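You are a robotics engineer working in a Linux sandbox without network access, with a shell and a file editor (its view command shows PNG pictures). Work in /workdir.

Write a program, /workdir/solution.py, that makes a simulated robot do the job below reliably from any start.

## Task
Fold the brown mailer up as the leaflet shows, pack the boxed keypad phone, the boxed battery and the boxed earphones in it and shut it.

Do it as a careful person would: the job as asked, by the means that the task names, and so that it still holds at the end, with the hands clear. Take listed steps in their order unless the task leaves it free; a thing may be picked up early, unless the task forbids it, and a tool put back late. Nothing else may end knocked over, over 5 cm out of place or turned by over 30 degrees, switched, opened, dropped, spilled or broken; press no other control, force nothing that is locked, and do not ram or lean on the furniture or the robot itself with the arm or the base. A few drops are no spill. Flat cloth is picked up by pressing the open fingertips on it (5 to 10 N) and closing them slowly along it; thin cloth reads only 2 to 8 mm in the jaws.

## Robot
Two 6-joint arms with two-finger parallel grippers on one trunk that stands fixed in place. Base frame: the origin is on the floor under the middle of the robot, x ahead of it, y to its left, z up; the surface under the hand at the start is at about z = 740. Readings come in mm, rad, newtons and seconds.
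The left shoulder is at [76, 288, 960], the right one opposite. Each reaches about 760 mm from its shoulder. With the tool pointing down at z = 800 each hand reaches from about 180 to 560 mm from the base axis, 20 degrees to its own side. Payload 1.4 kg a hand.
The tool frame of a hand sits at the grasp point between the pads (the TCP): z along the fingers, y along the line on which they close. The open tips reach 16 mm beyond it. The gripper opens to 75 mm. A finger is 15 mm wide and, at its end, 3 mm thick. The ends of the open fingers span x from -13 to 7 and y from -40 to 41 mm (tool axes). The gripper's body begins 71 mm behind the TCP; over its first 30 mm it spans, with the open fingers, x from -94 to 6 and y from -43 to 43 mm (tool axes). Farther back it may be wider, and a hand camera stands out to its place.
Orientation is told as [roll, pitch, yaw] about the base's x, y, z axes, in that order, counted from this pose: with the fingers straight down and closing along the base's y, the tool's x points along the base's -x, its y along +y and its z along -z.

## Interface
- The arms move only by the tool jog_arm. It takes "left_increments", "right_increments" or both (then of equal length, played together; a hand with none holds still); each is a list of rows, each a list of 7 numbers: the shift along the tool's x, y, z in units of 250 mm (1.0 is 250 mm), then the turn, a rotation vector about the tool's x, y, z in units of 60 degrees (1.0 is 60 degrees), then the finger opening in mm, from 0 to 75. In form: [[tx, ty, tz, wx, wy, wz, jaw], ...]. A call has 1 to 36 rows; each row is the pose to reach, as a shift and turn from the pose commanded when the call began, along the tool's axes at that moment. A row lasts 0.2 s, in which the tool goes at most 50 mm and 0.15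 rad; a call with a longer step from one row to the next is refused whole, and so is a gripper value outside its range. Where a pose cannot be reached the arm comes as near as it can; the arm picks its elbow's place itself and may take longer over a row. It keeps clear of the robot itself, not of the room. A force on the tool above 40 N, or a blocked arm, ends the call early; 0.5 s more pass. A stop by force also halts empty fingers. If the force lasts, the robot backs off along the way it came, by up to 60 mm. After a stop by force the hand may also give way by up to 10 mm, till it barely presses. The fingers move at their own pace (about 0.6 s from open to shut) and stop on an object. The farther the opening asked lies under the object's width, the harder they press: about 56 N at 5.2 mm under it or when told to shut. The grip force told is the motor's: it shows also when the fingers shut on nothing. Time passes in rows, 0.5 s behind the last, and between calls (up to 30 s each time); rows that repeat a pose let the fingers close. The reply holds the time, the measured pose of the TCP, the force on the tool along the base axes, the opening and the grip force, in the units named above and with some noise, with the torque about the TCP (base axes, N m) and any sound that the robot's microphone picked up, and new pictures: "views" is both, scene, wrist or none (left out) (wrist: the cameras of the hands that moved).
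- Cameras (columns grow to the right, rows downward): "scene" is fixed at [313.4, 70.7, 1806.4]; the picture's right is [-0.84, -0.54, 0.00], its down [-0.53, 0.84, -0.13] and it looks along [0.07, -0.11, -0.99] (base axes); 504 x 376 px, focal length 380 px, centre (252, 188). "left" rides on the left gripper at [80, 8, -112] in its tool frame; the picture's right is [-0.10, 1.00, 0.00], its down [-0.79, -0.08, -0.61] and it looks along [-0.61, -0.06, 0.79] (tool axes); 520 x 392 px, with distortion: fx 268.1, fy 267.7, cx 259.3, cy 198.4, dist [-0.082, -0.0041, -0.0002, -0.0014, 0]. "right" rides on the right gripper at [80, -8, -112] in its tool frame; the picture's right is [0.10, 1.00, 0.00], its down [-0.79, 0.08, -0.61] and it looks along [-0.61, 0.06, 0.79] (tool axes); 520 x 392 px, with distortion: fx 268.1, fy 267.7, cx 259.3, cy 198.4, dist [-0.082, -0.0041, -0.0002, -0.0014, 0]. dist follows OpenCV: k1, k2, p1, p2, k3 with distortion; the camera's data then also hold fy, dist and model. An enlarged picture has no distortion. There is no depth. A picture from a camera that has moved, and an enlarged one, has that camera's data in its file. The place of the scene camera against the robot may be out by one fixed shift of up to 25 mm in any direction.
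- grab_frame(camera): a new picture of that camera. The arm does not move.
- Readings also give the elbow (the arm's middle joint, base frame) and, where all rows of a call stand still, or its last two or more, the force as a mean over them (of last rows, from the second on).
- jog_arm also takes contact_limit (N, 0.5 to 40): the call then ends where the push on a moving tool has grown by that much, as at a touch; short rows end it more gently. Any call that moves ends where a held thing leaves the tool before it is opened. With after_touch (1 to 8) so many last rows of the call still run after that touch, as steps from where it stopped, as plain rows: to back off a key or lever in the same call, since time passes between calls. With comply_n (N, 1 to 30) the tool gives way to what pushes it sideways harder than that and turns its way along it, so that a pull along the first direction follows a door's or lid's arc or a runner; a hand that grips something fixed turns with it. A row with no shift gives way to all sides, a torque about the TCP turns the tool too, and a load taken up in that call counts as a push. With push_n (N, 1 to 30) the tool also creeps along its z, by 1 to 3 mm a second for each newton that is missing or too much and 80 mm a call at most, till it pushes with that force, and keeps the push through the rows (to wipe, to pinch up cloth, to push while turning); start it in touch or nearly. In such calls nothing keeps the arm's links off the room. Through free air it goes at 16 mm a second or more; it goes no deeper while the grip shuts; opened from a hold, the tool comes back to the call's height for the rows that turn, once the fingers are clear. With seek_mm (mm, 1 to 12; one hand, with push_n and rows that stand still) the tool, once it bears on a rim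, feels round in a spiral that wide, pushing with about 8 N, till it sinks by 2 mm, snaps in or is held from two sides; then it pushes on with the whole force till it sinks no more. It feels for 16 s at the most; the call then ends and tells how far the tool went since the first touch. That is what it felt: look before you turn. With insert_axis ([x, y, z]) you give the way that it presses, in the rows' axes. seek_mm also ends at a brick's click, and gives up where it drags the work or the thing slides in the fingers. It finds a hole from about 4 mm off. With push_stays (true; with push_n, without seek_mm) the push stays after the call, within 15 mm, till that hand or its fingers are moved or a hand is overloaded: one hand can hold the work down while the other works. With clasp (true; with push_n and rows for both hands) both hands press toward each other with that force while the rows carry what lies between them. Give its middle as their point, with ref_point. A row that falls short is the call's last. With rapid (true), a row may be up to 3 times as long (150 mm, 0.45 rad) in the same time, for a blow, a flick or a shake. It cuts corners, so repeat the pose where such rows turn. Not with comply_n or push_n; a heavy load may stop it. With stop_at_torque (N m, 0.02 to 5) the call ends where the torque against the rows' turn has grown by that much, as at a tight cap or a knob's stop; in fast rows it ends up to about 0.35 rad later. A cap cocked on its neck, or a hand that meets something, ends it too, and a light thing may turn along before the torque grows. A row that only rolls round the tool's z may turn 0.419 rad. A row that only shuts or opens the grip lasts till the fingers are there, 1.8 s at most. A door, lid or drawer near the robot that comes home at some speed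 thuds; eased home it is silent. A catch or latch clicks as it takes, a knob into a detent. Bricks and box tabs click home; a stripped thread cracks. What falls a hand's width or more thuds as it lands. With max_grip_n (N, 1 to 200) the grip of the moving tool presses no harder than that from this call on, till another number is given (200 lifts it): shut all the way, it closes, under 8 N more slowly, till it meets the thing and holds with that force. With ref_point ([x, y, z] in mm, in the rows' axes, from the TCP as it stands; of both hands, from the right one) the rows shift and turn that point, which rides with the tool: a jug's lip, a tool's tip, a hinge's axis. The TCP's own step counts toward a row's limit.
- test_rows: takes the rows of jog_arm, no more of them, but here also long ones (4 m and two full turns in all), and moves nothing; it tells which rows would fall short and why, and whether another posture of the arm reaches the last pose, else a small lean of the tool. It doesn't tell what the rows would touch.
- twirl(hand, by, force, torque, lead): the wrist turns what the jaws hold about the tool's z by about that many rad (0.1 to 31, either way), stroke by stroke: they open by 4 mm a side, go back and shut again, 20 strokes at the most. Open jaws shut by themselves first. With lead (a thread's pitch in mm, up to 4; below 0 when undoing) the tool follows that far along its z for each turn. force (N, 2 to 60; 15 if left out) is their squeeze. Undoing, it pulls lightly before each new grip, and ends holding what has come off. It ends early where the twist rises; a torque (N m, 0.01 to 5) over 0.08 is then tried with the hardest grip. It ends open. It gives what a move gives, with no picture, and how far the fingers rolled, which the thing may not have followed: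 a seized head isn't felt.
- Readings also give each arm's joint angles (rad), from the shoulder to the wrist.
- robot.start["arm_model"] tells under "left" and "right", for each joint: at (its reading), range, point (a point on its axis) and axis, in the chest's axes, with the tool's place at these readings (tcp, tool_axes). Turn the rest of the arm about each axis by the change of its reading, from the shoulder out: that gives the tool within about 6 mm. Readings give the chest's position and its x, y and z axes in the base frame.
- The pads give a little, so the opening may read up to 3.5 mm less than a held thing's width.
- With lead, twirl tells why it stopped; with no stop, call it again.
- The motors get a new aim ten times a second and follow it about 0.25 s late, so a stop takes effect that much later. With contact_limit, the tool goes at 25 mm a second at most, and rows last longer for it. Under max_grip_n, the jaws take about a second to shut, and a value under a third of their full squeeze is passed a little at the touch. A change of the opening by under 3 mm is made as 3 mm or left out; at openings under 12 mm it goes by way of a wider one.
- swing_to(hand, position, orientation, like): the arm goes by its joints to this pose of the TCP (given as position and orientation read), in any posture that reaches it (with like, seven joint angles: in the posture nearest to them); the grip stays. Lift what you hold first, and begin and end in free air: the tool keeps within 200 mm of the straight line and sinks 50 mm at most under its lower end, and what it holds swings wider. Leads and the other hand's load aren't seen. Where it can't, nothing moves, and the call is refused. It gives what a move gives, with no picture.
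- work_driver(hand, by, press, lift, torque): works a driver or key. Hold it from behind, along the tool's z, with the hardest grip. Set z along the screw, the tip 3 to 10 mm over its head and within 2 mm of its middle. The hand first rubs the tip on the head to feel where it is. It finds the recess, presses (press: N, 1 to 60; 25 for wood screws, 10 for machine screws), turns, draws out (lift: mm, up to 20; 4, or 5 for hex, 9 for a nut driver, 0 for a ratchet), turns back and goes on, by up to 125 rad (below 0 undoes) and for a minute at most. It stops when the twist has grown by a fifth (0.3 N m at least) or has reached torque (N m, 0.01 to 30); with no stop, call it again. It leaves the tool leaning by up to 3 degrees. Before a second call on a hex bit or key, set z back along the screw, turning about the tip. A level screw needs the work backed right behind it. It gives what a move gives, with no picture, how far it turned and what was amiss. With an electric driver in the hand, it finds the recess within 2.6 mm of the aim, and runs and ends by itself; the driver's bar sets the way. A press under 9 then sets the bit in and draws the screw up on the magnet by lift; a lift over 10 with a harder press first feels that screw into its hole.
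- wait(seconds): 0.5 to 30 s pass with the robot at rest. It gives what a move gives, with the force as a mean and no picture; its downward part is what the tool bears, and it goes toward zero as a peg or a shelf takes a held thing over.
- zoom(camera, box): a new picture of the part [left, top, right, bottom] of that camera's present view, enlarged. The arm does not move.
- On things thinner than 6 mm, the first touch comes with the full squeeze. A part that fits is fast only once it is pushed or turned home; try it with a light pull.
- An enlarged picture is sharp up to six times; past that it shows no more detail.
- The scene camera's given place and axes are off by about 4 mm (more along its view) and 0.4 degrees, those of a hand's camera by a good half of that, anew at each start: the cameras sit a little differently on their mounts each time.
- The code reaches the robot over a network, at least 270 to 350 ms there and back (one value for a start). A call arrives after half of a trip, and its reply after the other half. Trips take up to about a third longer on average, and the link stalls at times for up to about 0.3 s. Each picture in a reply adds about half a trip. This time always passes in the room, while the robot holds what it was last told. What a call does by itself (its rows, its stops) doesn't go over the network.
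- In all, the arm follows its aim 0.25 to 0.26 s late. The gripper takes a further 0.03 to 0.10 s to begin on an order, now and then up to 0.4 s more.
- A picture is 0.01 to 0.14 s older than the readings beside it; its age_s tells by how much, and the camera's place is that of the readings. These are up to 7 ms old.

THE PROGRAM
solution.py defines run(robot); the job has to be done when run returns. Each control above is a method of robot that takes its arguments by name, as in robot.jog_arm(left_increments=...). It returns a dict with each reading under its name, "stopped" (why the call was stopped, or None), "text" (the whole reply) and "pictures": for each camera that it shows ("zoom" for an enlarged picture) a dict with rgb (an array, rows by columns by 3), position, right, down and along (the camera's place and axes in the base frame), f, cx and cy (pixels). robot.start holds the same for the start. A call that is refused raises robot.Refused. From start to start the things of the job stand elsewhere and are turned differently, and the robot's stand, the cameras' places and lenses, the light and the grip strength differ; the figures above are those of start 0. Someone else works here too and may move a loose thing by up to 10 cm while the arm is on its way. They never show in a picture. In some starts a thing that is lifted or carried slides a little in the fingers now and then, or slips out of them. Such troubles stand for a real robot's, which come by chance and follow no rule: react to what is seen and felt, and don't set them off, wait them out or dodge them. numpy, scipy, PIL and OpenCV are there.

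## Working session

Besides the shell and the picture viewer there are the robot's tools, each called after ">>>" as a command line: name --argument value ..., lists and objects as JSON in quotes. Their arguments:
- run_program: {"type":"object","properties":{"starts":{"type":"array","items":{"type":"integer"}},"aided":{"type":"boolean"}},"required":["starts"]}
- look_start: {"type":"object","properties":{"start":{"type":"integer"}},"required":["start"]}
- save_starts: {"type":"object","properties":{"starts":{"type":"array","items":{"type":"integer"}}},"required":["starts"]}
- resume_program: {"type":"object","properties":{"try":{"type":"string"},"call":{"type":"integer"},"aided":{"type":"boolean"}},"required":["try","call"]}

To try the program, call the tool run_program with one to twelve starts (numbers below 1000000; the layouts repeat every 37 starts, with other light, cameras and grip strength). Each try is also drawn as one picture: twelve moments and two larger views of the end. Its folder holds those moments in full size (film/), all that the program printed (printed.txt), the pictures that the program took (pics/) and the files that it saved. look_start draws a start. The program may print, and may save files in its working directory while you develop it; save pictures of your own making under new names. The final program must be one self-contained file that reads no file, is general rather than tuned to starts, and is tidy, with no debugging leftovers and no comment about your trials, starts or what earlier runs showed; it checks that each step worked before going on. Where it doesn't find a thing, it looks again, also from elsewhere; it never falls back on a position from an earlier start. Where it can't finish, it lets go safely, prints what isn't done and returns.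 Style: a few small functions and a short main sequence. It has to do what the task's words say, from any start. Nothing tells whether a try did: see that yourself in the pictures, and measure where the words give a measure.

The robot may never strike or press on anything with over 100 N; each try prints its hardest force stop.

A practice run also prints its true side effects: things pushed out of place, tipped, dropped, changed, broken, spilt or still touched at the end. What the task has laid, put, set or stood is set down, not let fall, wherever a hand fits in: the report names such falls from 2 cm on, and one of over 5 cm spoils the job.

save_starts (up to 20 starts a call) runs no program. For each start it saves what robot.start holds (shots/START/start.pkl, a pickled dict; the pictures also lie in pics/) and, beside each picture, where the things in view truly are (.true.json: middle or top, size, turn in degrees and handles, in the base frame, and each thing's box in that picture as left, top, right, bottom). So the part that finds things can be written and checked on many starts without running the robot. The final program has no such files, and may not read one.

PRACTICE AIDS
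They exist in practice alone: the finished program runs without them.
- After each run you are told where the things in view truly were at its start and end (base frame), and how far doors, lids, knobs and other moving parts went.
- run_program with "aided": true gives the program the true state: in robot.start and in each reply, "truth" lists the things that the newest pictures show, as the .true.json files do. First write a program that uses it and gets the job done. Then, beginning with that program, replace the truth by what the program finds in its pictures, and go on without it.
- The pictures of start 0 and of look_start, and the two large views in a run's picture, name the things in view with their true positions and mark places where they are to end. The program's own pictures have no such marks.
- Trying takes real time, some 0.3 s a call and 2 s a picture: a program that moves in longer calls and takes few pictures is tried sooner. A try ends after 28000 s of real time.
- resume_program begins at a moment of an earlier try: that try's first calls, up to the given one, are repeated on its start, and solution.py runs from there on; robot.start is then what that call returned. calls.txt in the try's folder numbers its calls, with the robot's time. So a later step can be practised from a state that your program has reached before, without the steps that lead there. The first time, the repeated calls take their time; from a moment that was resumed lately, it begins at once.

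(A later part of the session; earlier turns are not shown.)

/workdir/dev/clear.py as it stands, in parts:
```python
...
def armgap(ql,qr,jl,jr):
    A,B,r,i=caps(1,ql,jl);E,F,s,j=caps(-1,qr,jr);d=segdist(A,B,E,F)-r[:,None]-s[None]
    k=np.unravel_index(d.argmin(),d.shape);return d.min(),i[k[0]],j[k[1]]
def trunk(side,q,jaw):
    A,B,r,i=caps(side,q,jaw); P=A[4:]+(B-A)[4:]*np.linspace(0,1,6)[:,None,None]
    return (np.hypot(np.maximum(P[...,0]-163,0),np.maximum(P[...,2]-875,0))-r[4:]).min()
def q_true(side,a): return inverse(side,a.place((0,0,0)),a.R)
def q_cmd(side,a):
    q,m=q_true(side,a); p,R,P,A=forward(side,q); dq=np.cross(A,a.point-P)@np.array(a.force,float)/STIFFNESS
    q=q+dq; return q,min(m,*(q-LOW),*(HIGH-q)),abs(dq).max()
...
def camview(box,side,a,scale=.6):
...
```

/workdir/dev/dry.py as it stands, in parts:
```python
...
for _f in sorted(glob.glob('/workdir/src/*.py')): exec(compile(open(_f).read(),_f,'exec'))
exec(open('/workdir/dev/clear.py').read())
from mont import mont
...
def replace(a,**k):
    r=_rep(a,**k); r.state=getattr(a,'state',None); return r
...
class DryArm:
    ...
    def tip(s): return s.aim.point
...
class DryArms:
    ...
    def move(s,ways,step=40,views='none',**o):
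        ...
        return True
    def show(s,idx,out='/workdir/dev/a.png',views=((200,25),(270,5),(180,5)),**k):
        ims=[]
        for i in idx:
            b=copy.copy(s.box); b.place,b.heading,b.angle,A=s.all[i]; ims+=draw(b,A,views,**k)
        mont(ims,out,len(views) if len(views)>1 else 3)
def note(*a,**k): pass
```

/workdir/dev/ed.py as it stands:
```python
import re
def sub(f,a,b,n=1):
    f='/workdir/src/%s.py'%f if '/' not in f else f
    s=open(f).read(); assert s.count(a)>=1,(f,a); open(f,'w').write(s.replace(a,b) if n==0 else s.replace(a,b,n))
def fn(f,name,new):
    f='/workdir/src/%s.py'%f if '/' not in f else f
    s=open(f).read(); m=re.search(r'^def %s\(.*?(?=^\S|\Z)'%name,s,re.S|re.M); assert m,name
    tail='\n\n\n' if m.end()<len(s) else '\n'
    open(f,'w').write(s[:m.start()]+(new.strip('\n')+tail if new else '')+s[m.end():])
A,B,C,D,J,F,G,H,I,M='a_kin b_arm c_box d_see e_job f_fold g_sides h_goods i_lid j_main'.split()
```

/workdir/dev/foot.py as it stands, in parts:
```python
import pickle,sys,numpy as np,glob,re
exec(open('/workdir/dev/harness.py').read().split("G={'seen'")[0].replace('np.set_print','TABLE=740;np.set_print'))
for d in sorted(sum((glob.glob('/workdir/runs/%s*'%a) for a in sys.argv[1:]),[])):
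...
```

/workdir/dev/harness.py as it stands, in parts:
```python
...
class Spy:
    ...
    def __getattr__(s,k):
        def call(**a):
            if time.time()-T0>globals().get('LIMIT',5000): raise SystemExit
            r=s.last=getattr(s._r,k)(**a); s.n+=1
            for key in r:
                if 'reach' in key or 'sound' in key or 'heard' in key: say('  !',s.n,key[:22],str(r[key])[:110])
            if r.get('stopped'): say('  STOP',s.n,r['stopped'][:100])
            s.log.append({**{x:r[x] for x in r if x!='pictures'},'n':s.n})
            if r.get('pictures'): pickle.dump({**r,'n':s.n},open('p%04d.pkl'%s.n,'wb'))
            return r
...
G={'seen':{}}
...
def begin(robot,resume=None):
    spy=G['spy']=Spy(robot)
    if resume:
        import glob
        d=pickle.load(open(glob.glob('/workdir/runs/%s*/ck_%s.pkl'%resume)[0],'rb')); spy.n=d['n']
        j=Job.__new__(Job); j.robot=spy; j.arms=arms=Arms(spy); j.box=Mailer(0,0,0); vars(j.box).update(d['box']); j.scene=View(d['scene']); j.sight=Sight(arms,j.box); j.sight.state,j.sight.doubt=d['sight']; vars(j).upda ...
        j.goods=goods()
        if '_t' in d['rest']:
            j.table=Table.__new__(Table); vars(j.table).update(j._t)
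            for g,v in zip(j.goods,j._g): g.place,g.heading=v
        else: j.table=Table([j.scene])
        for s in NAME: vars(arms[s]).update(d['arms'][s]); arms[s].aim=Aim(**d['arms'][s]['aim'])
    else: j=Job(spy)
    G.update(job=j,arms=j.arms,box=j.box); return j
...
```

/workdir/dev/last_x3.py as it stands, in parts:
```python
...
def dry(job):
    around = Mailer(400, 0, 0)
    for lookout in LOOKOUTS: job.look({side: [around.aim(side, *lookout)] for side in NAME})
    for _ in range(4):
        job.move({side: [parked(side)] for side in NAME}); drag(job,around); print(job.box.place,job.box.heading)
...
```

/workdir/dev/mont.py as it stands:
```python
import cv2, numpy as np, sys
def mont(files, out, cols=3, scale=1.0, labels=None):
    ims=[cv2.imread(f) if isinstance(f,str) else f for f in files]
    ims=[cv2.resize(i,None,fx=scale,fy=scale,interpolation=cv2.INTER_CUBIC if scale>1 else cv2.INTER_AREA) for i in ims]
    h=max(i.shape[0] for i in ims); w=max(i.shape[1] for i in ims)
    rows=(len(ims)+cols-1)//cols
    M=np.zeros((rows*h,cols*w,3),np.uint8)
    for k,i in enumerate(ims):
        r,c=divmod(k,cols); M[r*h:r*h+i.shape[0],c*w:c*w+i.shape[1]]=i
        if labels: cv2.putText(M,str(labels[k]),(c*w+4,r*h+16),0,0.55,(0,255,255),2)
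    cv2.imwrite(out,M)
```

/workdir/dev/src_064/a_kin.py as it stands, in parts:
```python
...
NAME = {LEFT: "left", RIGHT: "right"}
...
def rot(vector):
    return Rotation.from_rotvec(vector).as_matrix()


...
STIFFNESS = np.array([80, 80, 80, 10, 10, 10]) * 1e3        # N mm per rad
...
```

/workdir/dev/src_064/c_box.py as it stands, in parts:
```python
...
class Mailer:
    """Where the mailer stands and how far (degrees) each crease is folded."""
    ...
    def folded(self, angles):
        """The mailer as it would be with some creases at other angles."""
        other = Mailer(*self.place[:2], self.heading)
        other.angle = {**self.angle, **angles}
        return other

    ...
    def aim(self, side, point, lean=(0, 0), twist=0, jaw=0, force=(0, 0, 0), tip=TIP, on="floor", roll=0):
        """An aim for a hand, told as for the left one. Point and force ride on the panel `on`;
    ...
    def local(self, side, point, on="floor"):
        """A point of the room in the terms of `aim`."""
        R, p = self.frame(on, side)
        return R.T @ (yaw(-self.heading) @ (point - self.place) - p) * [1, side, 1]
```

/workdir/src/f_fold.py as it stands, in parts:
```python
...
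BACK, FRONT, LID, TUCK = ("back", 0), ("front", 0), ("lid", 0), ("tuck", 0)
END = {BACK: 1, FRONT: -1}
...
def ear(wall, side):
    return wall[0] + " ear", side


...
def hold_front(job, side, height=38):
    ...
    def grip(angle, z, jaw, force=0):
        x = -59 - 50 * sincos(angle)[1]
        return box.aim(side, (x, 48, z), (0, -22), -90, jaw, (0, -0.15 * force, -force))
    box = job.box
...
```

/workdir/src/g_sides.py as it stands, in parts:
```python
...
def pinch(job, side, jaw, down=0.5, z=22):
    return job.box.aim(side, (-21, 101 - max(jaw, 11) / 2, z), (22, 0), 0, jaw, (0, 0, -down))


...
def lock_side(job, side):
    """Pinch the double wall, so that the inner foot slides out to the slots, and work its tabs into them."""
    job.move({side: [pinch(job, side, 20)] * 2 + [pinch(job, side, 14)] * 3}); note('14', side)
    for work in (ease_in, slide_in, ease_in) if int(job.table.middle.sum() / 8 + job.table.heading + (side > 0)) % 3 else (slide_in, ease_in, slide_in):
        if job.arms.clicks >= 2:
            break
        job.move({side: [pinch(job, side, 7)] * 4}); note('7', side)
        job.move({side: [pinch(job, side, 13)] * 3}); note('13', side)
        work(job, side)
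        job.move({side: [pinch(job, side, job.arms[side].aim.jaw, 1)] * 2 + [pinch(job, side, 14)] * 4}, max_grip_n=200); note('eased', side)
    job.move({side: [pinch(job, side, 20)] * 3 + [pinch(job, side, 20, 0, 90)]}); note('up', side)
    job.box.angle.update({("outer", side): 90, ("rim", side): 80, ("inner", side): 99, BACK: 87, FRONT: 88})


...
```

```bash
cd /workdir/dev; cat > /tmp/e.py <<'E'
from ed import *
sub('/workdir/dev/clear.py',"dq=np.cross(A,a.point-P)@np.array(a.force,float)/STIFFNESS","dq=(np.cross(A,a.point-P)@np.array(a.force,float)+A@np.array(a.torque,float))/STIFFNESS")
sub(G,"""        job.move({side: [pinch(job, side, 7)] * 4}); note('7', side)""","""        job.move({side: [pinch(job, side, 14)] * 2 + [pinch(job, side, 7)] * 4}); note('7', side)""")
sub(G,"""        job.move({side: [pinch(job, side, job.arms[side].aim.jaw, 1)] * 2 + [pinch(job, side, 14)] * 4}, max_grip_n=200); note('eased', side)
""","""        eased = pinch(job, side, job.arms[side].aim.jaw, 2, job.box.local(side, job.arms[side].tip())[2] + 2)
        job.move({side: [eased] * 2}); note('eased', side)
        job.move({side: [replace(eased, jaw=14)] * 3}, max_grip_n=200); note('caged', side)
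""")
sub(G,"if int(job.table.middle.sum() / 8 + job.table.heading + (side > 0)) % 3 else","if variant(side) else")
open('/workdir/dev/harness.py','a').write("def variant(side): return int(abs(G['spy'].start['left_position'][0])*10+(side>0))%3\n")
open('/workdir/dev/dry.py','a').write("def variant(side): return 1\n")
E
PYTHONPATH=. python /tmp/e.py; cd ..; TR=30 ./dry x23; echo; ./dry x24 at=422,-10,0
```

```text
pry:132 l.fing-beL=-8@1
pry:133 l.tip-beL=-6@0
pry:134 l.tip-beL=-13@2
pry:135 l.tip-beL=-13@1
push_back:164 l.body-table=5@0
push_back:166 r m-0.97[0:trunk+3]
pry:132 l.fing-feL=-7@2
pry:133 l.tip-feL=-6@0
pry:134 l.tip-feL=-13@2
pry:135 l.tip-feL=-10@1
push_front:187 l m0.19[0:q3+0]
push_front:190 gap15[8,15]@7 r.body-fro=2@4 l.tip-fro=-5@7
push_front:191 gap18[8,15]@0
hold_front:66 r.tip-fro=-8@3
hold_front:72 r.tip-fro=-8@0
bend:222 l.tip-beL=-13@0
bend:224 l.tip-beL=-14@0
bend:221 l m0.17[0:q6+0]
bend:222 l.tip-beL=-13@0
bend:224 gap22[7,15]@7 l.tip-beL=-14@0
bend:221 l m0.16[1:q3+0]
bend:222 l m0.17[0:q3+0] l.tip-feL=-10@0
bend:224 gap20[15,15]@7
bend:225 gap26[15,15]@0
let_go:79 r.tip-fro=-10@0
hold_front:66 l.tip-fro=-10@3
hold_front:72 l.tip-fro=-10@0
bend:222 r.tip-beR=-13@0
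bend:224 r.tip-beR=-14@0
bend:221 r m0.09[0:q6+0]
bend:222 r.tip-beR=-13@0
bend:224 gap22[15,7]@7 r.tip-beR=-14@0
bend:221 r m0.14[1:q3+0]
bend:222 r m0.15[0:q3+0] r.tip-feR=-10@0
bend:224 gap20[15,15]@7
bend:225 gap26[15,15]@0
let_go:79 l.tip-fro=-10@0
hold_front:66 r.tip-fro=-10@3
hold_front:72 r.tip-fro=-10@0
square_back:30 l.tip-wL=-7@0
square_back:31 l.tip-wL=-7@0
roll_side:63 gap16[9,15]@8
lock_side:95 l.tip-iL=-13@2
lock_side:99 l.fing-iL=-17@2 l.fing-rL=-46@2
lock_side:100 l.fing-iL=-14@0
ease_in:78 gap11[5,5]@10 l.fing-iL=-17@10 l.fing-rL=-13@10
ease_in:81 gap11[5,5]@0 l.fing-rL=-13@0 l.fing-iL=-17@0
ease_in:82 gap22[5,5]@0 l.fing-iL=-17@0
ease_in:83 gap25[5,5]@0 l.fing-iL=-17@0
lock_side:103 l.fing-iL=-14@0
lock_side:104 l.fing-iL=-13@0
lock_side:99 l.fing-iL=-17@2 l.fing-rL=-46@2
lock_side:100 l.fing-iL=-14@0
slide_in:88 l.tip-feL=-15@0 l.tip-oL=-14@0 l.fing-rL=-46@0 l.fing-iL=-14@0
slide_in:89 l.tip-feL=-15@0 l.tip-oL=-14@0 l.fing-rL=-46@0 l.fing-iL=-14@0
slide_in:90 l.tip-feL=-15@0 l.tip-oL=-14@0 l.fing-rL=-46@0 l.fing-iL=-14@0
lock_side:103 l.tip-feL=-14@0 l.tip-oL=-12@0 l.fing-rL=-44@0 l.fing-iL=-14@0
lock_side:104 l.fing-iL=-13@0
lock_side:99 l.fing-iL=-17@2 l.fing-rL=-46@2
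lock_side:100 l.fing-iL=-14@0
ease_in:78 gap11[5,5]@10 l.fing-iL=-17@10 l.fing-rL=-13@10
ease_in:81 gap11[5,5]@0 l.fing-rL=-13@0 l.fing-iL=-17@0
ease_in:82 gap22[5,5]@0 l.fing-iL=-17@0
ease_in:83 gap25[5,5]@0 l.fing-iL=-17@0
lock_side:103 l.fing-iL=-14@0
lock_side:104 l.fing-iL=-13@0
lock_side:105 gap26[9,15]@3 l.tip-iL=-7@0
let_go:79 r.tip-fro=-10@0
hold_front:66 l.tip-fro=-10@3
hold_front:72 l.tip-fro=-10@0
square_back:30 r.tip-wR=-7@0
square_back:31 r.tip-wR=-7@0
roll_side:63 gap16[15,9]@8
lock_side:95 r.tip-iR=-13@2
lock_side:99 r.fing-iR=-17@2 r.fing-rR=-46@2
lock_side:100 r.fing-iR=-14@0
ease_in:78 gap12[5,5]@10 r.fing-iR=-17@10 r.fing-rR=-13@10
ease_in:81 gap12[5,5]@0 r.fing-rR=-13@0 r.fing-iR=-17@0
ease_in:82 gap23[5,5]@0 r.fing-iR=-17@0
ease_in:83 gap26[5,5]@0 r.fing-iR=-17@0
lock_side:103 r.fing-iR=-14@0
lock_side:104 r.fing-iR=-13@0
lock_side:99 r.fing-iR=-17@2 r.fing-rR=-46@2
lock_side:100 r.fing-iR=-14@0
slide_in:88 r.tip-feR=-15@0 r.tip-oR=-14@0 r.fing-rR=-46@0 r.fing-iR=-14@0
slide_in:89 r.tip-feR=-15@0 r.tip-oR=-14@0 r.fing-rR=-46@0 r.fing-iR=-14@0
slide_in:90 r.tip-feR=-15@0 r.tip-oR=-14@0 r.fing-rR=-46@0 r.fing-iR=-14@0
lock_side:103 r.tip-feR=-14@0 r.tip-oR=-12@0 r.fing-rR=-44@0 r.fing-iR=-14@0
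lock_side:104 r.fing-iR=-13@0
lock_side:99 r.fing-iR=-17@2 r.fing-rR=-46@2
lock_side:100 r.fing-iR=-14@0
ease_in:78 gap12[5,5]@10 r.fing-iR=-17@10 r.fing-rR=-13@10
ease_in:81 gap12[5,5]@0 r.fing-rR=-13@0 r.fing-iR=-17@0
ease_in:82 gap23[5,5]@0 r.fing-iR=-17@0
ease_in:83 gap26[5,5]@0 r.fing-iR=-17@0
lock_side:103 r.fing-iR=-14@0
lock_side:104 r.fing-iR=-13@0
lock_side:105 gap26[15,9]@3 r.tip-iR=-7@0
let_go:79 l.tip-fro=-10@0
fold_tuck:26 r.fing-wR=-14@2
bend:221 l.tip-tuc=-6@1
bend:222 l.tip-tuc=-13@0
bend:224 l.tip-tuc=-13@0
fold_tuck:30 r.tip-lid=-10@0 r.fing-wR=-22@0
hold_front:66 r.tip-fro=-5@3
hold_front:72 r.tip-fro=-5@0
bend:222 l.tip-wL=-7@0
let_go:79 r.tip-fro=-7@0
hold_front:66 l.tip-fro=-7@3
hold_front:72 l.tip-fro=-7@0
bend:222 r.tip-wR=-7@0
let_go:79 l.tip-fro=-7@0
tuck_in:63 r.body-bac=1@0 r.body-lid=0@0 r.body-beR=2@0 r.body-oR=3@0 r.body-wR=2@0
tuck_in:64 r dq0.16 r.body-bac=1@0 r.body-lid=1@0 r.body-beR=3@0 r.body-oR=3@0 r.body-wR=3@0
tuck_in:73 r.body-bac=3@0 r.body-lid=4@0 r.body-beR=5@0 r.body-oR=5@0 r.body-wR=6@0
rows 1891 aims 804

None 177
None
hold_front:66 r.tip-fro=-9@3
hold_front:72 r.tip-fro=-9@0
square_back:30 l.tip-wL=-6@0
square_back:31 l.tip-wL=-6@0
roll_side:60 gap21[15,15]@3
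roll_side:63 gap16[9,15]@2
lock_side:95 l.tip-iL=-13@2
lock_side:99 l.fing-iL=-17@2 l.fing-rL=-46@2
lock_side:100 l.fing-iL=-14@0
ease_in:78 gap11[5,5]@10 l.fing-iL=-17@10 l.fing-rL=-13@10
ease_in:81 gap11[5,5]@0 l.fing-rL=-13@0 l.fing-iL=-17@0
ease_in:82 gap22[5,5]@0 l.fing-iL=-17@0
ease_in:83 gap25[5,5]@0 l.fing-iL=-17@0
lock_side:103 l.fing-iL=-14@0
lock_side:104 l.fing-iL=-13@0
lock_side:99 l.fing-iL=-17@2 l.fing-rL=-46@2
lock_side:100 l.fing-iL=-14@0
slide_in:88 l.tip-feL=-14@0 l.tip-oL=-14@0 l.fing-rL=-46@0 l.fing-iL=-14@0
slide_in:89 l.tip-feL=-14@0 l.tip-oL=-14@0 l.fing-rL=-46@0 l.fing-iL=-14@0
slide_in:90 l.tip-feL=-14@0 l.tip-oL=-14@0 l.fing-rL=-46@0 l.fing-iL=-14@0
lock_side:103 l.tip-feL=-13@0 l.tip-oL=-12@0 l.fing-rL=-44@0 l.fing-iL=-14@0
lock_side:104 l.fing-iL=-13@0
lock_side:99 l.fing-iL=-17@2 l.fing-rL=-46@2
lock_side:100 l.fing-iL=-14@0
ease_in:78 gap11[5,5]@10 l.fing-iL=-17@10 l.fing-rL=-13@10
ease_in:81 gap11[5,5]@0 l.fing-rL=-13@0 l.fing-iL=-17@0
ease_in:82 gap22[5,5]@0 l.fing-iL=-17@0
ease_in:83 gap25[5,5]@0 l.fing-iL=-17@0
lock_side:103 l.fing-iL=-14@0
lock_side:104 l.fing-iL=-13@0
lock_side:105 gap26[9,15]@3 l.tip-iL=-7@0
let_go:79 r.tip-fro=-10@0
hold_front:66 r.tip-fro=-10@3
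hold_front:72 r.tip-fro=-10@0
fold_side:128 gap26[9,15]@2
lock_side:95 l.tip-iL=-13@2
lock_side:99 l.fing-iL=-17@2 l.fing-rL=-46@2
lock_side:100 l.fing-iL=-14@0
ease_in:78 gap11[5,5]@10 l.fing-iL=-17@10 l.fing-rL=-13@10
ease_in:81 gap11[5,5]@0 l.fing-rL=-13@0 l.fing-iL=-17@0
ease_in:82 gap22[5,5]@0 l.fing-iL=-17@0
ease_in:83 gap25[5,5]@0 l.fing-iL=-17@0
lock_side:103 l.fing-iL=-14@0
lock_side:104 l.fing-iL=-13@0
lock_side:99 l.fing-iL=-17@2 l.fing-rL=-46@2
lock_side:100 l.fing-iL=-14@0
slide_in:88 l.tip-feL=-14@0 l.tip-oL=-14@0 l.fing-rL=-46@0 l.fing-iL=-14@0
slide_in:89 l.tip-feL=-14@0 l.tip-oL=-14@0 l.fing-rL=-46@0 l.fing-iL=-14@0
slide_in:90 l.tip-feL=-14@0 l.tip-oL=-14@0 l.fing-rL=-46@0 l.fing-iL=-14@0
lock_side:103 l.tip-feL=-13@0 l.tip-oL=-12@0 l.fing-rL=-44@0 l.fing-iL=-14@0
lock_side:104 l.fing-iL=-13@0
lock_side:99 l.fing-iL=-17@2 l.fing-rL=-46@2
lock_side:100 l.fing-iL=-14@0
ease_in:78 gap11[5,5]@10 l.fing-iL=-17@10 l.fing-rL=-13@10
ease_in:81 gap11[5,5]@0 l.fing-rL=-13@0 l.fing-iL=-17@0
ease_in:82 gap22[5,5]@0 l.fing-iL=-17@0
ease_in:83 gap25[5,5]@0 l.fing-iL=-17@0
lock_side:103 l.fing-iL=-14@0
lock_side:104 l.fing-iL=-13@0
lock_side:105 gap26[9,15]@3 l.tip-iL=-7@0
let_go:79 r.tip-fro=-10@0
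rows 463 aims 346
```

```bash
cd /workdir; cat > /tmp/g.py <<'E'
import sys; sys.path.insert(0,'/workdir/dev')
from dry import *
box=Mailer(422,-10,0)
for side in (1,-1):
  for lean,y in ((-22,48),(-28,48),(-34,48),(-34,56),(-40,48)):
    H=box.aim(-side,(-59,y,38),(0,lean),-90,0,(0,-2,-13)); qh,mh,dh=q_cmd(-side,H); out=[]
    for force in (0,16,24,32,40):
        about=np.array([side,0,0.]); a=box.aim(side,(-21,90.2,20),(22,0),0,13,(0,0,-11),(1,-6.5,16)); a=replace(a,R=rot(about*np.radians(4+.116*force))@a.R,torque=45*force*about)
        q,m,d=q_cmd(side,a); Q={side:q,-side:qh}; T={side:q_true(side,a)[0],-side:q_true(-side,H)[0]}
        out.append('N%d gap %.0f/%.0f m%.2f dq%.2f tr%.0f'%(force,armgap(T[1],T[-1],13,13)[0],armgap(Q[1],Q[-1],13,13)[0],m,d,trunk(side,q,13)))
    print(side,lean,y,'holder m%.2f dq%.2f tr%.0f'%(mh,dh,trunk(-side,qh,0)),' | '.join(out))
E
python /tmp/g.py; grep -h "reach\|itself" runs/06*/notes.txt | cut -c1-150 | sort | uniq -c | sort -rn | head
```

```text
1 -22 48 holder m1.07 dq0.06 tr135 N0 gap 27/35 m1.13 dq0.05 tr79 | N16 gap 21/32 m1.06 dq0.08 tr75 | N24 gap 18/31 m1.02 dq0.10 tr74 | N32 gap 14/31 m0.99 dq0.12 tr72 | N40 gap 11/30 m0.95 dq0.14 tr70
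1 -28 48 holder m1.02 dq0.06 tr132 N0 gap 46/57 m1.13 dq0.05 tr79 | N16 gap 42/54 m1.06 dq0.08 tr75 | N24 gap 39/53 m1.02 dq0.10 tr74 | N32 gap 36/50 m0.99 dq0.12 tr72 | N40 gap 32/46 m0.95 dq0.14 tr70
1 -34 48 holder m0.94 dq0.06 tr130 N0 gap 57/78 m1.13 dq0.05 tr79 | N16 gap 55/70 m1.06 dq0.08 tr75 | N24 gap 52/65 m1.02 dq0.10 tr74 | N32 gap 49/61 m0.99 dq0.12 tr72 | N40 gap 46/57 m0.95 dq0.14 tr70
1 -34 56 holder m0.93 dq0.06 tr130 N0 gap 64/84 m1.13 dq0.05 tr79 | N16 gap 61/75 m1.06 dq0.08 tr75 | N24 gap 58/71 m1.02 dq0.10 tr74 | N32 gap 55/67 m0.99 dq0.12 tr72 | N40 gap 52/63 m0.95 dq0.14 tr70
1 -40 48 holder m0.88 dq0.06 tr128 N0 gap 68/89 m1.13 dq0.05 tr79 | N16 gap 63/81 m1.06 dq0.08 tr75 | N24 gap 60/77 m1.02 dq0.10 tr74 | N32 gap 57/73 m0.99 dq0.12 tr72 | N40 gap 54/69 m0.95 dq0.14 tr70
-1 -22 48 holder m1.06 dq0.06 tr135 N0 gap 28/35 m1.08 dq0.05 tr79 | N16 gap 21/31 m1.10 dq0.08 tr75 | N24 gap 18/30 m1.07 dq0.10 tr73 | N32 gap 15/29 m1.03 dq0.11 tr71 | N40 gap 12/28 m1.00 dq0.13 tr70
-1 -28 48 holder m1.06 dq0.06 tr132 N0 gap 46/57 m1.08 dq0.05 tr79 | N16 gap 43/53 m1.10 dq0.08 tr75 | N24 gap 39/52 m1.07 dq0.10 tr73 | N32 gap 36/50 m1.03 dq0.11 tr71 | N40 gap 33/49 m1.00 dq0.13 tr70
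-1 -34 48 holder m0.99 dq0.06 tr129 N0 gap 57/77 m1.08 dq0.05 tr79 | N16 gap 55/75 m1.10 dq0.08 tr75 | N24 gap 54/71 m1.07 dq0.10 tr73 | N32 gap 52/66 m1.03 dq0.11 tr71 | N40 gap 49/62 m1.00 dq0.13 tr70
-1 -34 56 holder m0.97 dq0.06 tr129 N0 gap 64/85 m1.08 dq0.05 tr79 | N16 gap 62/80 m1.10 dq0.08 tr75 | N24 gap 60/76 m1.07 dq0.10 tr73 | N32 gap 57/72 m1.03 dq0.11 tr71 | N40 gap 54/68 m1.00 dq0.13 tr70
-1 -40 48 holder m0.91 dq0.07 tr127 N0 gap 68/89 m1.08 dq0.05 tr79 | N16 gap 66/86 m1.10 dq0.08 tr75 | N24 gap 63/82 m1.07 dq0.10 tr73 | N32 gap 60/78 m1.03 dq0.11 tr71 | N40 gap 57/74 m1.00 dq0.13 tr70
      1   ! 244 left hand out of reach row 8 (row 8: the arm would meet the robot's body; short by 25.0 mm and 0.122 rad)
      1   ! 232 left hand out of reach row 1 (row 1: the arm would meet the robot's body; short by 24.0 mm and 0.122 rad)
      1   ! 231 left hand out of reach row 8 (row 8: the arm would meet the robot's body; short by 21.0 mm and 0.105 rad)
      1   ! 227 left hand out of reach row 1 (row 1: the arm would meet the robot's body; short by 24.0 mm and 0.122 rad)
      1   ! 226 left hand out of reach row 1 (row 1: the arm would meet the robot's body; short by 23.0 mm and 0.0 rad)
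      1   ! 225 left hand out of reach row 1 (row 1: the arm would meet the robot's body; short by 18.0 mm and 0.0 rad)
      1   ! 223 left hand out of reach row 8 (row 8: the arm would meet the robot's body; short by 10.0 mm and 0.052 rad)
      1   ! 218 left hand out of reach row 8 (row 8: the arm would meet the robot's body; short by 18.0 mm and 0.087 rad)
      1   ! 210 left hand out of reach row 8 (row 8: the arm would meet the robot's body; short by 9.0 mm and 0.035 rad)
      1   ! 205 left hand out of reach row 7 (row 7: the arm would meet the robot's body; short by 19.0 mm and 0.087 rad)
```

```bash
cd /workdir/dev; cat > /tmp/e.py <<'E'
from ed import *
sub(F,"return box.aim(side, (x, 48, z), (0, -22), -90, jaw,","return box.aim(side, (x, 48, z), (0, -28), -90, jaw,")
E
PYTHONPATH=. python /tmp/e.py; cd ..; TR=30 ./dry x23 | grep -E "hold_front|let_go|gap| m[-0]" | sort | uniq; grep -E "^##| see |TROUBLE|FAILED" runs/064_start56/notes.txt | cut -c1-160 | head -50; ls runs/064_start56 | head -80 | tr '\n' ' '
```

```text
bend:221 l m0.16[1:q3+0]
bend:221 l m0.17[0:q6+0]
bend:221 r m0.09[0:q6+0]
bend:221 r m0.14[1:q3+0]
bend:222 l m0.17[0:q3+0] l.tip-feL=-10@0
bend:222 r m0.15[0:q3+0] r.tip-feR=-10@0
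hold_front:66 l.tip-fro=-10@3
hold_front:66 l.tip-fro=-8@3
hold_front:66 r.tip-fro=-10@3
hold_front:66 r.tip-fro=-5@3
hold_front:66 r.tip-fro=-8@3
hold_front:72 l.tip-fro=-10@0
hold_front:72 l.tip-fro=-8@0
hold_front:72 r.tip-fro=-10@0
hold_front:72 r.tip-fro=-5@0
hold_front:72 r.tip-fro=-8@0
let_go:79 l.tip-fro=-10@0
let_go:79 l.tip-fro=-7@0
let_go:79 r.tip-fro=-10@0
let_go:79 r.tip-fro=-7@0
push_back:166 r m-0.97[0:trunk+3]
push_front:187 l m0.19[0:q3+0]
push_front:190 gap15[8,15]@7 r.body-fro=2@4 l.tip-fro=-5@7
push_front:191 gap18[8,15]@0
## 0 finding the mailer
## 1 laying it out
## 2 raising the back wall
35  see 424 (403.5 -7.1) -0.6 /(395 -12) -1 bac=-0.1/None
42  see 199 (405.5 -6.0) -0.6 /(395 -12) -1 beL=10.4/11.4
59  see 175 (407.4 -7.7) -2.4 /(398 -12) -3 bac=25.0/25.1 beL=13.9/15.0
77  see 148 (407.5 -8.2) -2.6 /(399 -12) -3 bac=55.2/54.8 beL=11.6/13.4 beR=-0.6/-0.2
107  see 132 (392.4 -5.3) 2.8 /(384 -9) 3 bac=81.7/81.4 beL=-3.4/-1.4 beR=-0.9/-0.5
132  see 133 (382.9 -3.8) 5.9 /(375 -7) 6 bac=87.7/87.9 beL=-16.0/-14.2 beR=-14.9/-14.2
## 3 raising the front wall
134  see 263 (383.6 -3.1) 6.0 /(375 -7) 6 fro=54.0/None
137  see 222 (447.7 -8.4) 1.5 /(436 -13) 2 fro=52.0/None
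139 TROUBLE an arm met something unforeseen @raise_wall:1009 push_front:987 move:649 l(-114 167 27) F(0.0 0.0 0.0) r(27 26 31) F(0.0 -0.0 0.0) M(436 -13) h2 t0 
149  see 134 (444.8 -8.0) 1.9 /(436 -13) 2 
150  see 307 (444.9 -8.4) 2.0 /(436 -13) 2 fro=1.8/None
157  see 96 (444.4 -7.1) 2.2 /(436 -13) 2 feL=0.0/14.3
164  see 94 (444.3 -7.3) 2.2 /(436 -13) 2 feL=-0.3/33.3
171  see 96 (444.4 -7.2) 2.3 /(436 -13) 2 feL=0.0/37.2
178  see 97 (444.9 -6.7) 2.3 /(436 -13) 2 feL=0.0/38.5
179 TROUBLE an ear does not come off the table @raise_wall:1006 loosen_ear:908 l(-82 191 68) F(0.2 -0.0 0.9) w75 r(1 45 33) F(-0.7 0.4 1.7)  feL=38.5
189  see 143 (445.8 -8.0) 2.2 /(436 -13) 2 
190  see 291 (445.4 -7.6) 2.2 /(436 -13) 2 fro=42.4/None
192 TROUBLE an arm met something unforeseen @raise_wall:1009 push_front:987 move:649 l(-113 172 31) F(0.0 0.0 0.0) r(32 26 30) F(0.0 -0.0 0.0)  
202  see 142 (445.7 -7.8) 2.2 /(436 -13) 2 
203  see 285 (445.5 -7.5) 2.2 /(436 -13) 2 fro=42.6/None
205 TROUBLE an arm met something unforeseen @raise_wall:1009 push_front:987 move:649 l(-115 169 29) F(0.0 0.0 0.0) r(30 25 30) F(0.0 -0.0 0.0)  
215  see 144 (445.8 -7.8) 2.2 /(436 -13) 2 
216  see 286 (445.5 -6.9) 2.3 /(436 -13) 2 fro=37.4/None
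218 TROUBLE an arm met something unforeseen @raise_wall:1009 push_front:987 move:649 l(-116 169 23) F(0.0 0.0 0.0) r(29 25 32) F(0.0 -0.0 0.0)  
228  see 143 (445.9 -8.1) 2.2 /(436 -13) 2 
229  see 299 (445.4 -7.5) 2.2 /(436 -13) 2 fro=35.0/None
231 TROUBLE an arm met something unforeseen @raise_wall:1009 push_front:987 move:649 l(-117 170 20) F(0.0 0.0 0.0) r(32 23 28) F(0.0 -0.0 0.0)  
241  see 144 (446.0 -8.0) 2.2 /(436 -13) 2 
242  see 301 (445.4 -7.4) 2.2 /(436 -13) 2 fro=31.6/None
244 TROUBLE an arm met something unforeseen @raise_wall:1009 push_front:987 move:649 l(-117 170 23) F(0.0 0.0 0.0) r(27 23 30) F(0.0 -0.0 0.0)  
FAILED raising the front wall
calls.txt ck_s0.pkl ck_s1.pkl ck_s2.pkl film film.png log.pkl notes.txt p0001.pkl p0002.pkl p0003.pkl p0004.pkl p0005.pkl p0006.pkl p0007.pkl p0008.pkl p0009.pkl p0010.pkl p0011.pkl p0012.pkl p0013.pkl p0014.pkl p0016.pkl p0026.pkl p0030.pkl p0034.pkl p0035.pkl p0042.pkl p0059.pkl p0077.pkl p0107.pkl p0132.pkl p0134.pkl p0137.pkl p0149.pkl p0150.pkl p0157.pkl p0164.pkl p0171.pkl p0178.pkl p0189.pkl p0190.pkl p0202.pkl p0203.pkl p0215.pkl p0216.pkl p0228.pkl p0229.pkl p0241.pkl p0242.pkl pics printed.txt solution.py 
```

```bash
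cd /workdir; cat > dev/vw.py <<'E'
# python dev/vw.py RUN:START n1 n2 ... : montage of pictures (and warmth)
import sys,glob,pickle; sys.path.insert(0,'/workdir/dev')
from dry import *
run=glob.glob('/workdir/runs/%s*'%sys.argv[1].replace(':','_start'))[0]; ims=[]
for n in sys.argv[2:]:
    r=pickle.load(open(run+'/p%04d.pkl'%int(n),'rb'))
    for k,p in r['pictures'].items():
        im=cv2.resize(np.uint8(p['rgb']),(520,392)); cv2.putText(im,'%s %s'%(n,k),(5,20),0,.6,(255,255,0),2); ims.append(im)
while len(ims)%3: ims.append(0*ims[0])
cv2.imwrite('/workdir/dev/a.png',np.vstack([np.hstack(ims[i:i+3]) for i in range(0,len(ims),3)])[...,::-1])
E
python dev/vw.py 064:56 134 137 157 164 149 171 150
```

```text
(no output)
```

View /workdir/dev/a.png

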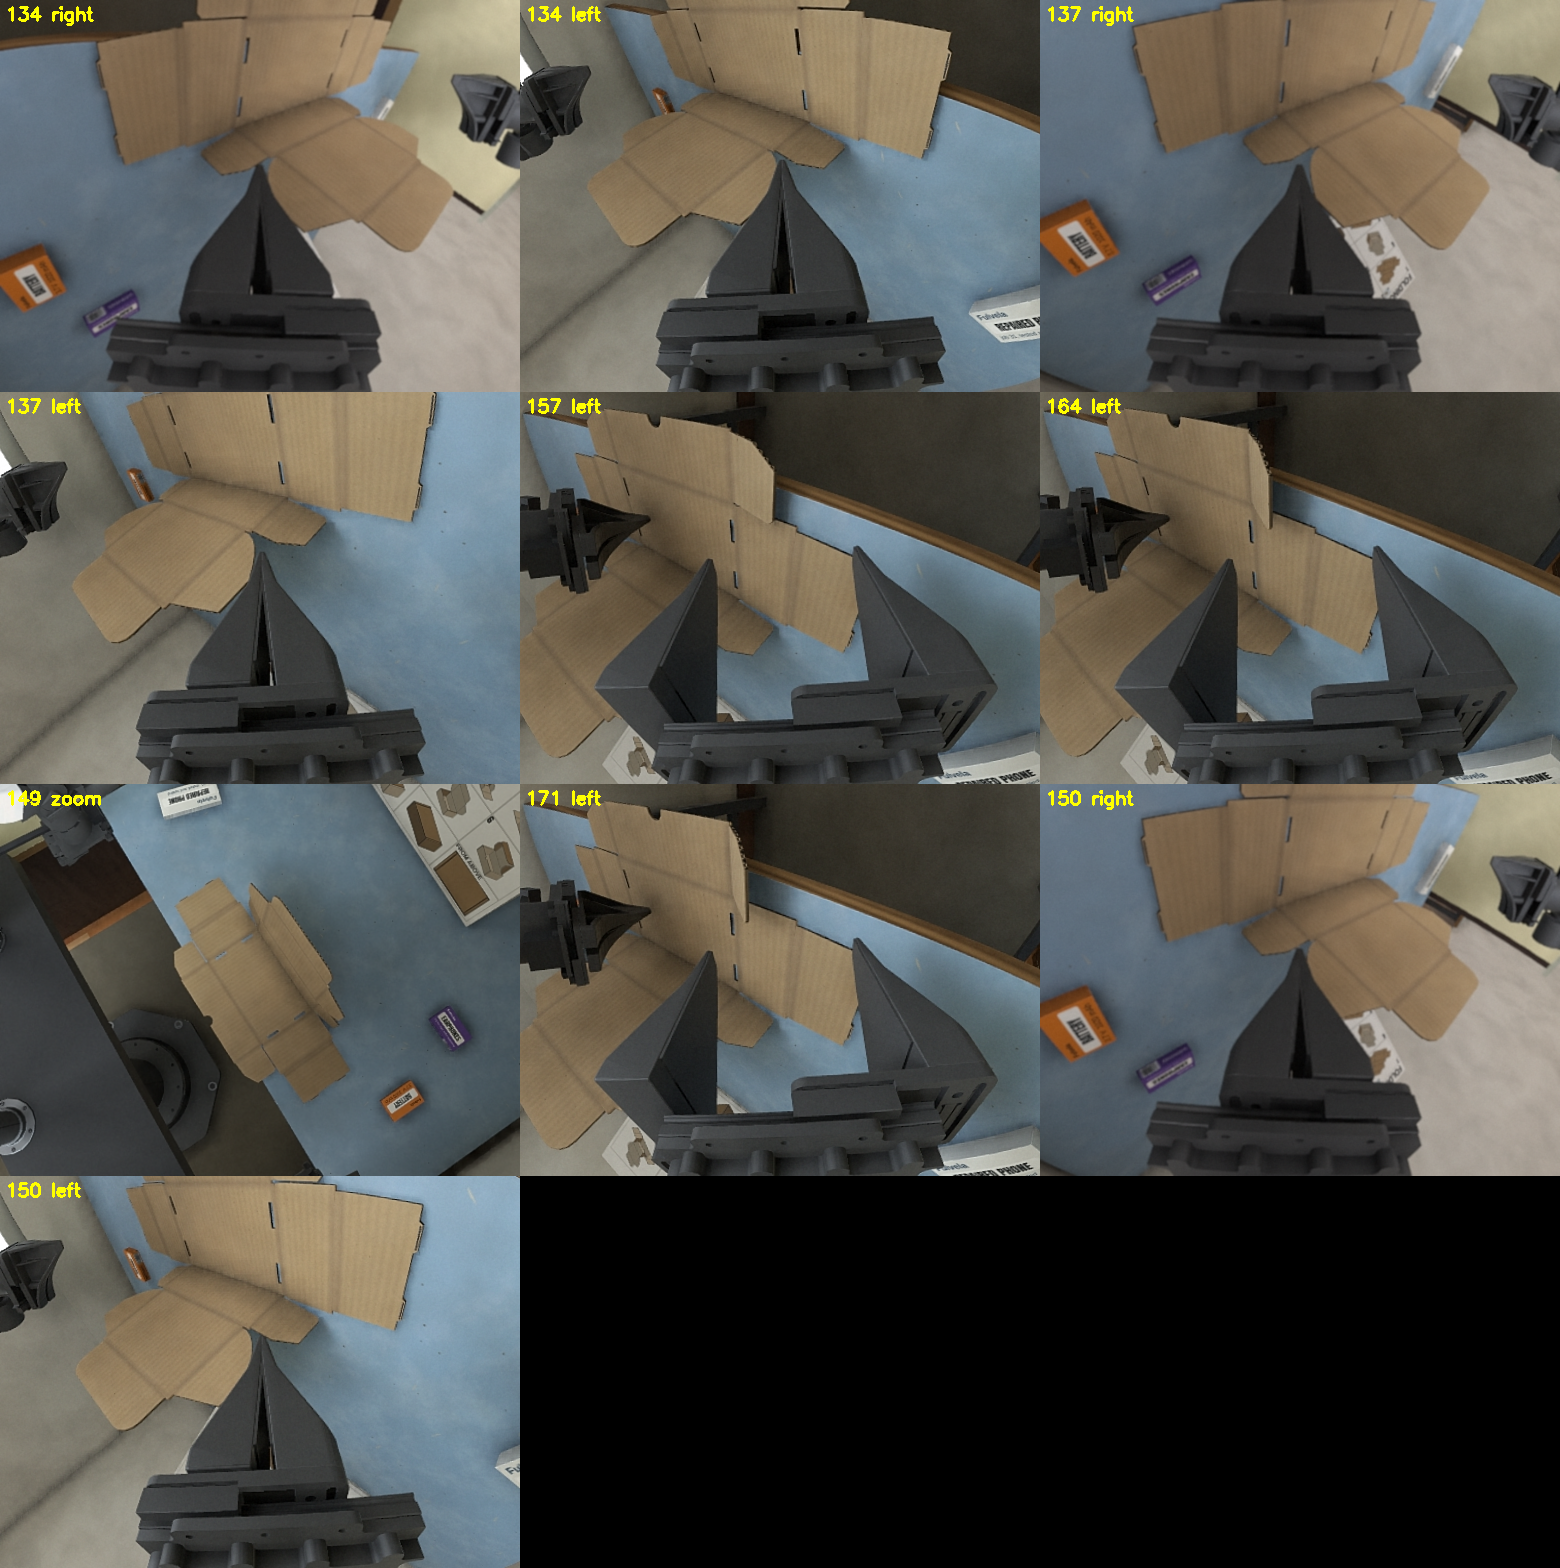

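```bash
cd /workdir; sed -n 80,140p dev/clear.py
```

```text
            out[n,short(k)]=v
    return out
def draw(box,aims,views=((200,25),(270,5),(180,5),(180,89)),size=380,scale=.8,mid=(0,0,70)):
    ims=[]
    for az,el in views:
        d=-np.array([np.cos(np.radians(az))*np.cos(np.radians(el)),np.sin(np.radians(az))*np.cos(np.radians(el)),np.sin(np.radians(el))]); r=unit(np.cross(d,UP)); V=np.c_[r,np.cross(d,r),d]
        pts=[];col=[]
        for n,(k,o) in enumerate(OUTLINES.items()):
            R,p=box.frame(*k); yy,xx=np.nonzero(_F[k][::2,::2]==0); P=np.c_[xx-300,yy-300,xx*0+1.5]@R.T+p
            pts.append(P); col.append(np.tile(np.array([90,140,190])*(.55+.45*abs(R[:,2]@unit([.3,.5,.8])))+[n%3*14,n%2*14,0],(len(P),1)))
        for side,a in aims.items():
            for n,P in CLOUD.items():
                if n in('tip','fing'): P=P+[0,a.jaw/2,0]; P=np.r_[P,P*[1,-1,1]]
                P=(P@a.R.T+a.place((0,0,0))-box.place)@yaw(box.heading); pts.append(P); col.append(np.tile({'tip':(0,0,255),'fing':(0,150,0) if side>0 else (200,0,0)}.get(n,(90,90,90)),(len(P),1)))
        P=(np.concatenate(pts)-mid)@V; col=np.concatenate(col); o=np.argsort(-P[:,2]); I=np.round(P[o,:2]*scale+size/2).astype(int); ok=((I>=0)&(I<size-1)).all(1)
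        im=np.full((size,size,3),255,'u1'); I=I[ok]; c=col[o][ok]
        im[np.c_[I[:,1],I[:,1]+1,I[:,1],I[:,1]+1].ravel(),np.c_[I[:,0],I[:,0],I[:,0]+1,I[:,0]+1].ravel()]=np.repeat(c,4,0); ims.append(im)
    return ims
def camview(box,side,a,scale=.6):
    p=a.place((0,0,0))+a.R@[80,8*side,-112]; R=a.R@np.array([[-.1*side,1,0],[-.79,-.08*side,-.61],[-.61,-.06*side,.79]]).T
    v=View.__new__(View); v.R,v.p=R,p; v.lens=dict(f=268,cx=259,cy=198,dist=[-.082,0,0,0,0])
    im=np.zeros((392,520,3),'u1'); im[:]=(160,120,80); pts=[];col=[]
    for n,(k,o) in enumerate(OUTLINES.items()):
        Rk,pk=box.frame(*k); yy,xx=np.nonzero(_F[k]==0); P=(np.c_[xx/2-300,yy/2-300,xx*0+1.5]@Rk.T+pk)@yaw(box.heading).T+box.place
        pts.append(P); col.append(np.tile(np.array([70,120,170])*(.55+.45*abs(Rk[:,2]@unit([.3,.5,.8])))+[n%3*14,n%2*14,0],(len(P),1)))
    for n in('tip','fing','body'):
        P=CLOUD[n]
        if n!='body': P=P+[0,a.jaw/2,0]; P=np.r_[P,P*[1,-1,1]]
        P=(P[:,None]+np.random.uniform(-2,2,(1,40,3))).reshape(-1,3)
        pts.append(P@a.R.T+a.place((0,0,0))); col.append(np.full((len(P),3),40))
    P=np.concatenate(pts); col=np.concatenate(col); z=(P-p)@R[:,2]; o=np.argsort(-z); o=o[z[o]>10]; r,c=v.project(P[o]); r=r.round().astype(int); c=c.round().astype(int); ok=(r>=0)&(r<391)&(c>=0)&(c<519)
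    r,c=r[ok],c[ok]; im[np.c_[r,r+1,r,r+1].ravel(),np.c_[c,c,c+1,c+1].ravel()]=np.repeat(col[o][ok],4,0)
    return cv2.resize(im,None,fx=scale,fy=scale,interpolation=cv2.INTER_AREA)
```

```bash
cd /workdir; cat > /tmp/g.py <<'E'
import sys; sys.path.insert(0,'/workdir/dev')
from dry import *
box=Mailer(440,-10,0); ims=[]
states=[{BACK:87,ear(BACK,1):-14},{BACK:87,FRONT:88,ear(BACK,1):-14,ear(FRONT,1):-36,ear(FRONT,-1):-36},{BACK:85,FRONT:88,**{ear(w,s):85 for w in END for s in NAME},('outer',1):51,('rim',1):50,('inner',1):63},{BACK:87,FRONT:88,**{ear(w,s):85 for w in END for s in NAME},**{('outer',s):90 for s in NAME},**{('rim',s):80 for s in NAME},**{('inner',s):99 for s in NAME}}]
for P in [((-20,200,140),(10,-45),0),((-50,200,140),(0,-45),0),((-40,200,150),(-5,-42),10),((-60,200,150),(5,-40),15),((-30,210,150),(0,-42),25)]:
    for st in states:
        b=box.folded(st); a=b.aim(1,*P); ims.append(camview(b,1,a,.7))
    for x in (400,462):
      for s in NAME:
        a=Mailer(x,-10,0).aim(s,*P); q,m=q_true(s,a); print(P,x,s,'m%.2f tr%.0f'%(m,trunk(s,q,0)))
mont(ims,'/workdir/dev/a.png',4)
E
python /tmp/g.py
```

```text
((-20, 200, 140), (10, -45), 0) 400 1 m0.74 tr131
((-20, 200, 140), (10, -45), 0) 400 -1 m0.74 tr131
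((-20, 200, 140), (10, -45), 0) 462 1 m0.75 tr185
((-20, 200, 140), (10, -45), 0) 462 -1 m0.72 tr185
((-50, 200, 140), (0, -45), 0) 400 1 m0.65 tr133
((-50, 200, 140), (0, -45), 0) 400 -1 m0.59 tr133
((-50, 200, 140), (0, -45), 0) 462 1 m0.55 tr183
((-50, 200, 140), (0, -45), 0) 462 -1 m0.49 tr183
((-40, 200, 150), (-5, -42), 10) 400 1 m0.49 tr170
((-40, 200, 150), (-5, -42), 10) 400 -1 m0.43 tr170
((-40, 200, 150), (-5, -42), 10) 462 1 m0.36 tr218
((-40, 200, 150), (-5, -42), 10) 462 -1 m0.31 tr218
((-60, 200, 150), (5, -40), 15) 400 1 m0.75 tr139
((-60, 200, 150), (5, -40), 15) 400 -1 m0.69 tr139
((-60, 200, 150), (5, -40), 15) 462 1 m0.67 tr182
((-60, 200, 150), (5, -40), 15) 462 -1 m0.62 tr182
((-30, 210, 150), (0, -42), 25) 400 1 m0.57 tr179
((-30, 210, 150), (0, -42), 25) 400 -1 m0.51 tr179
((-30, 210, 150), (0, -42), 25) 462 1 m0.46 tr226
((-30, 210, 150), (0, -42), 25) 462 -1 m0.40 tr226
```

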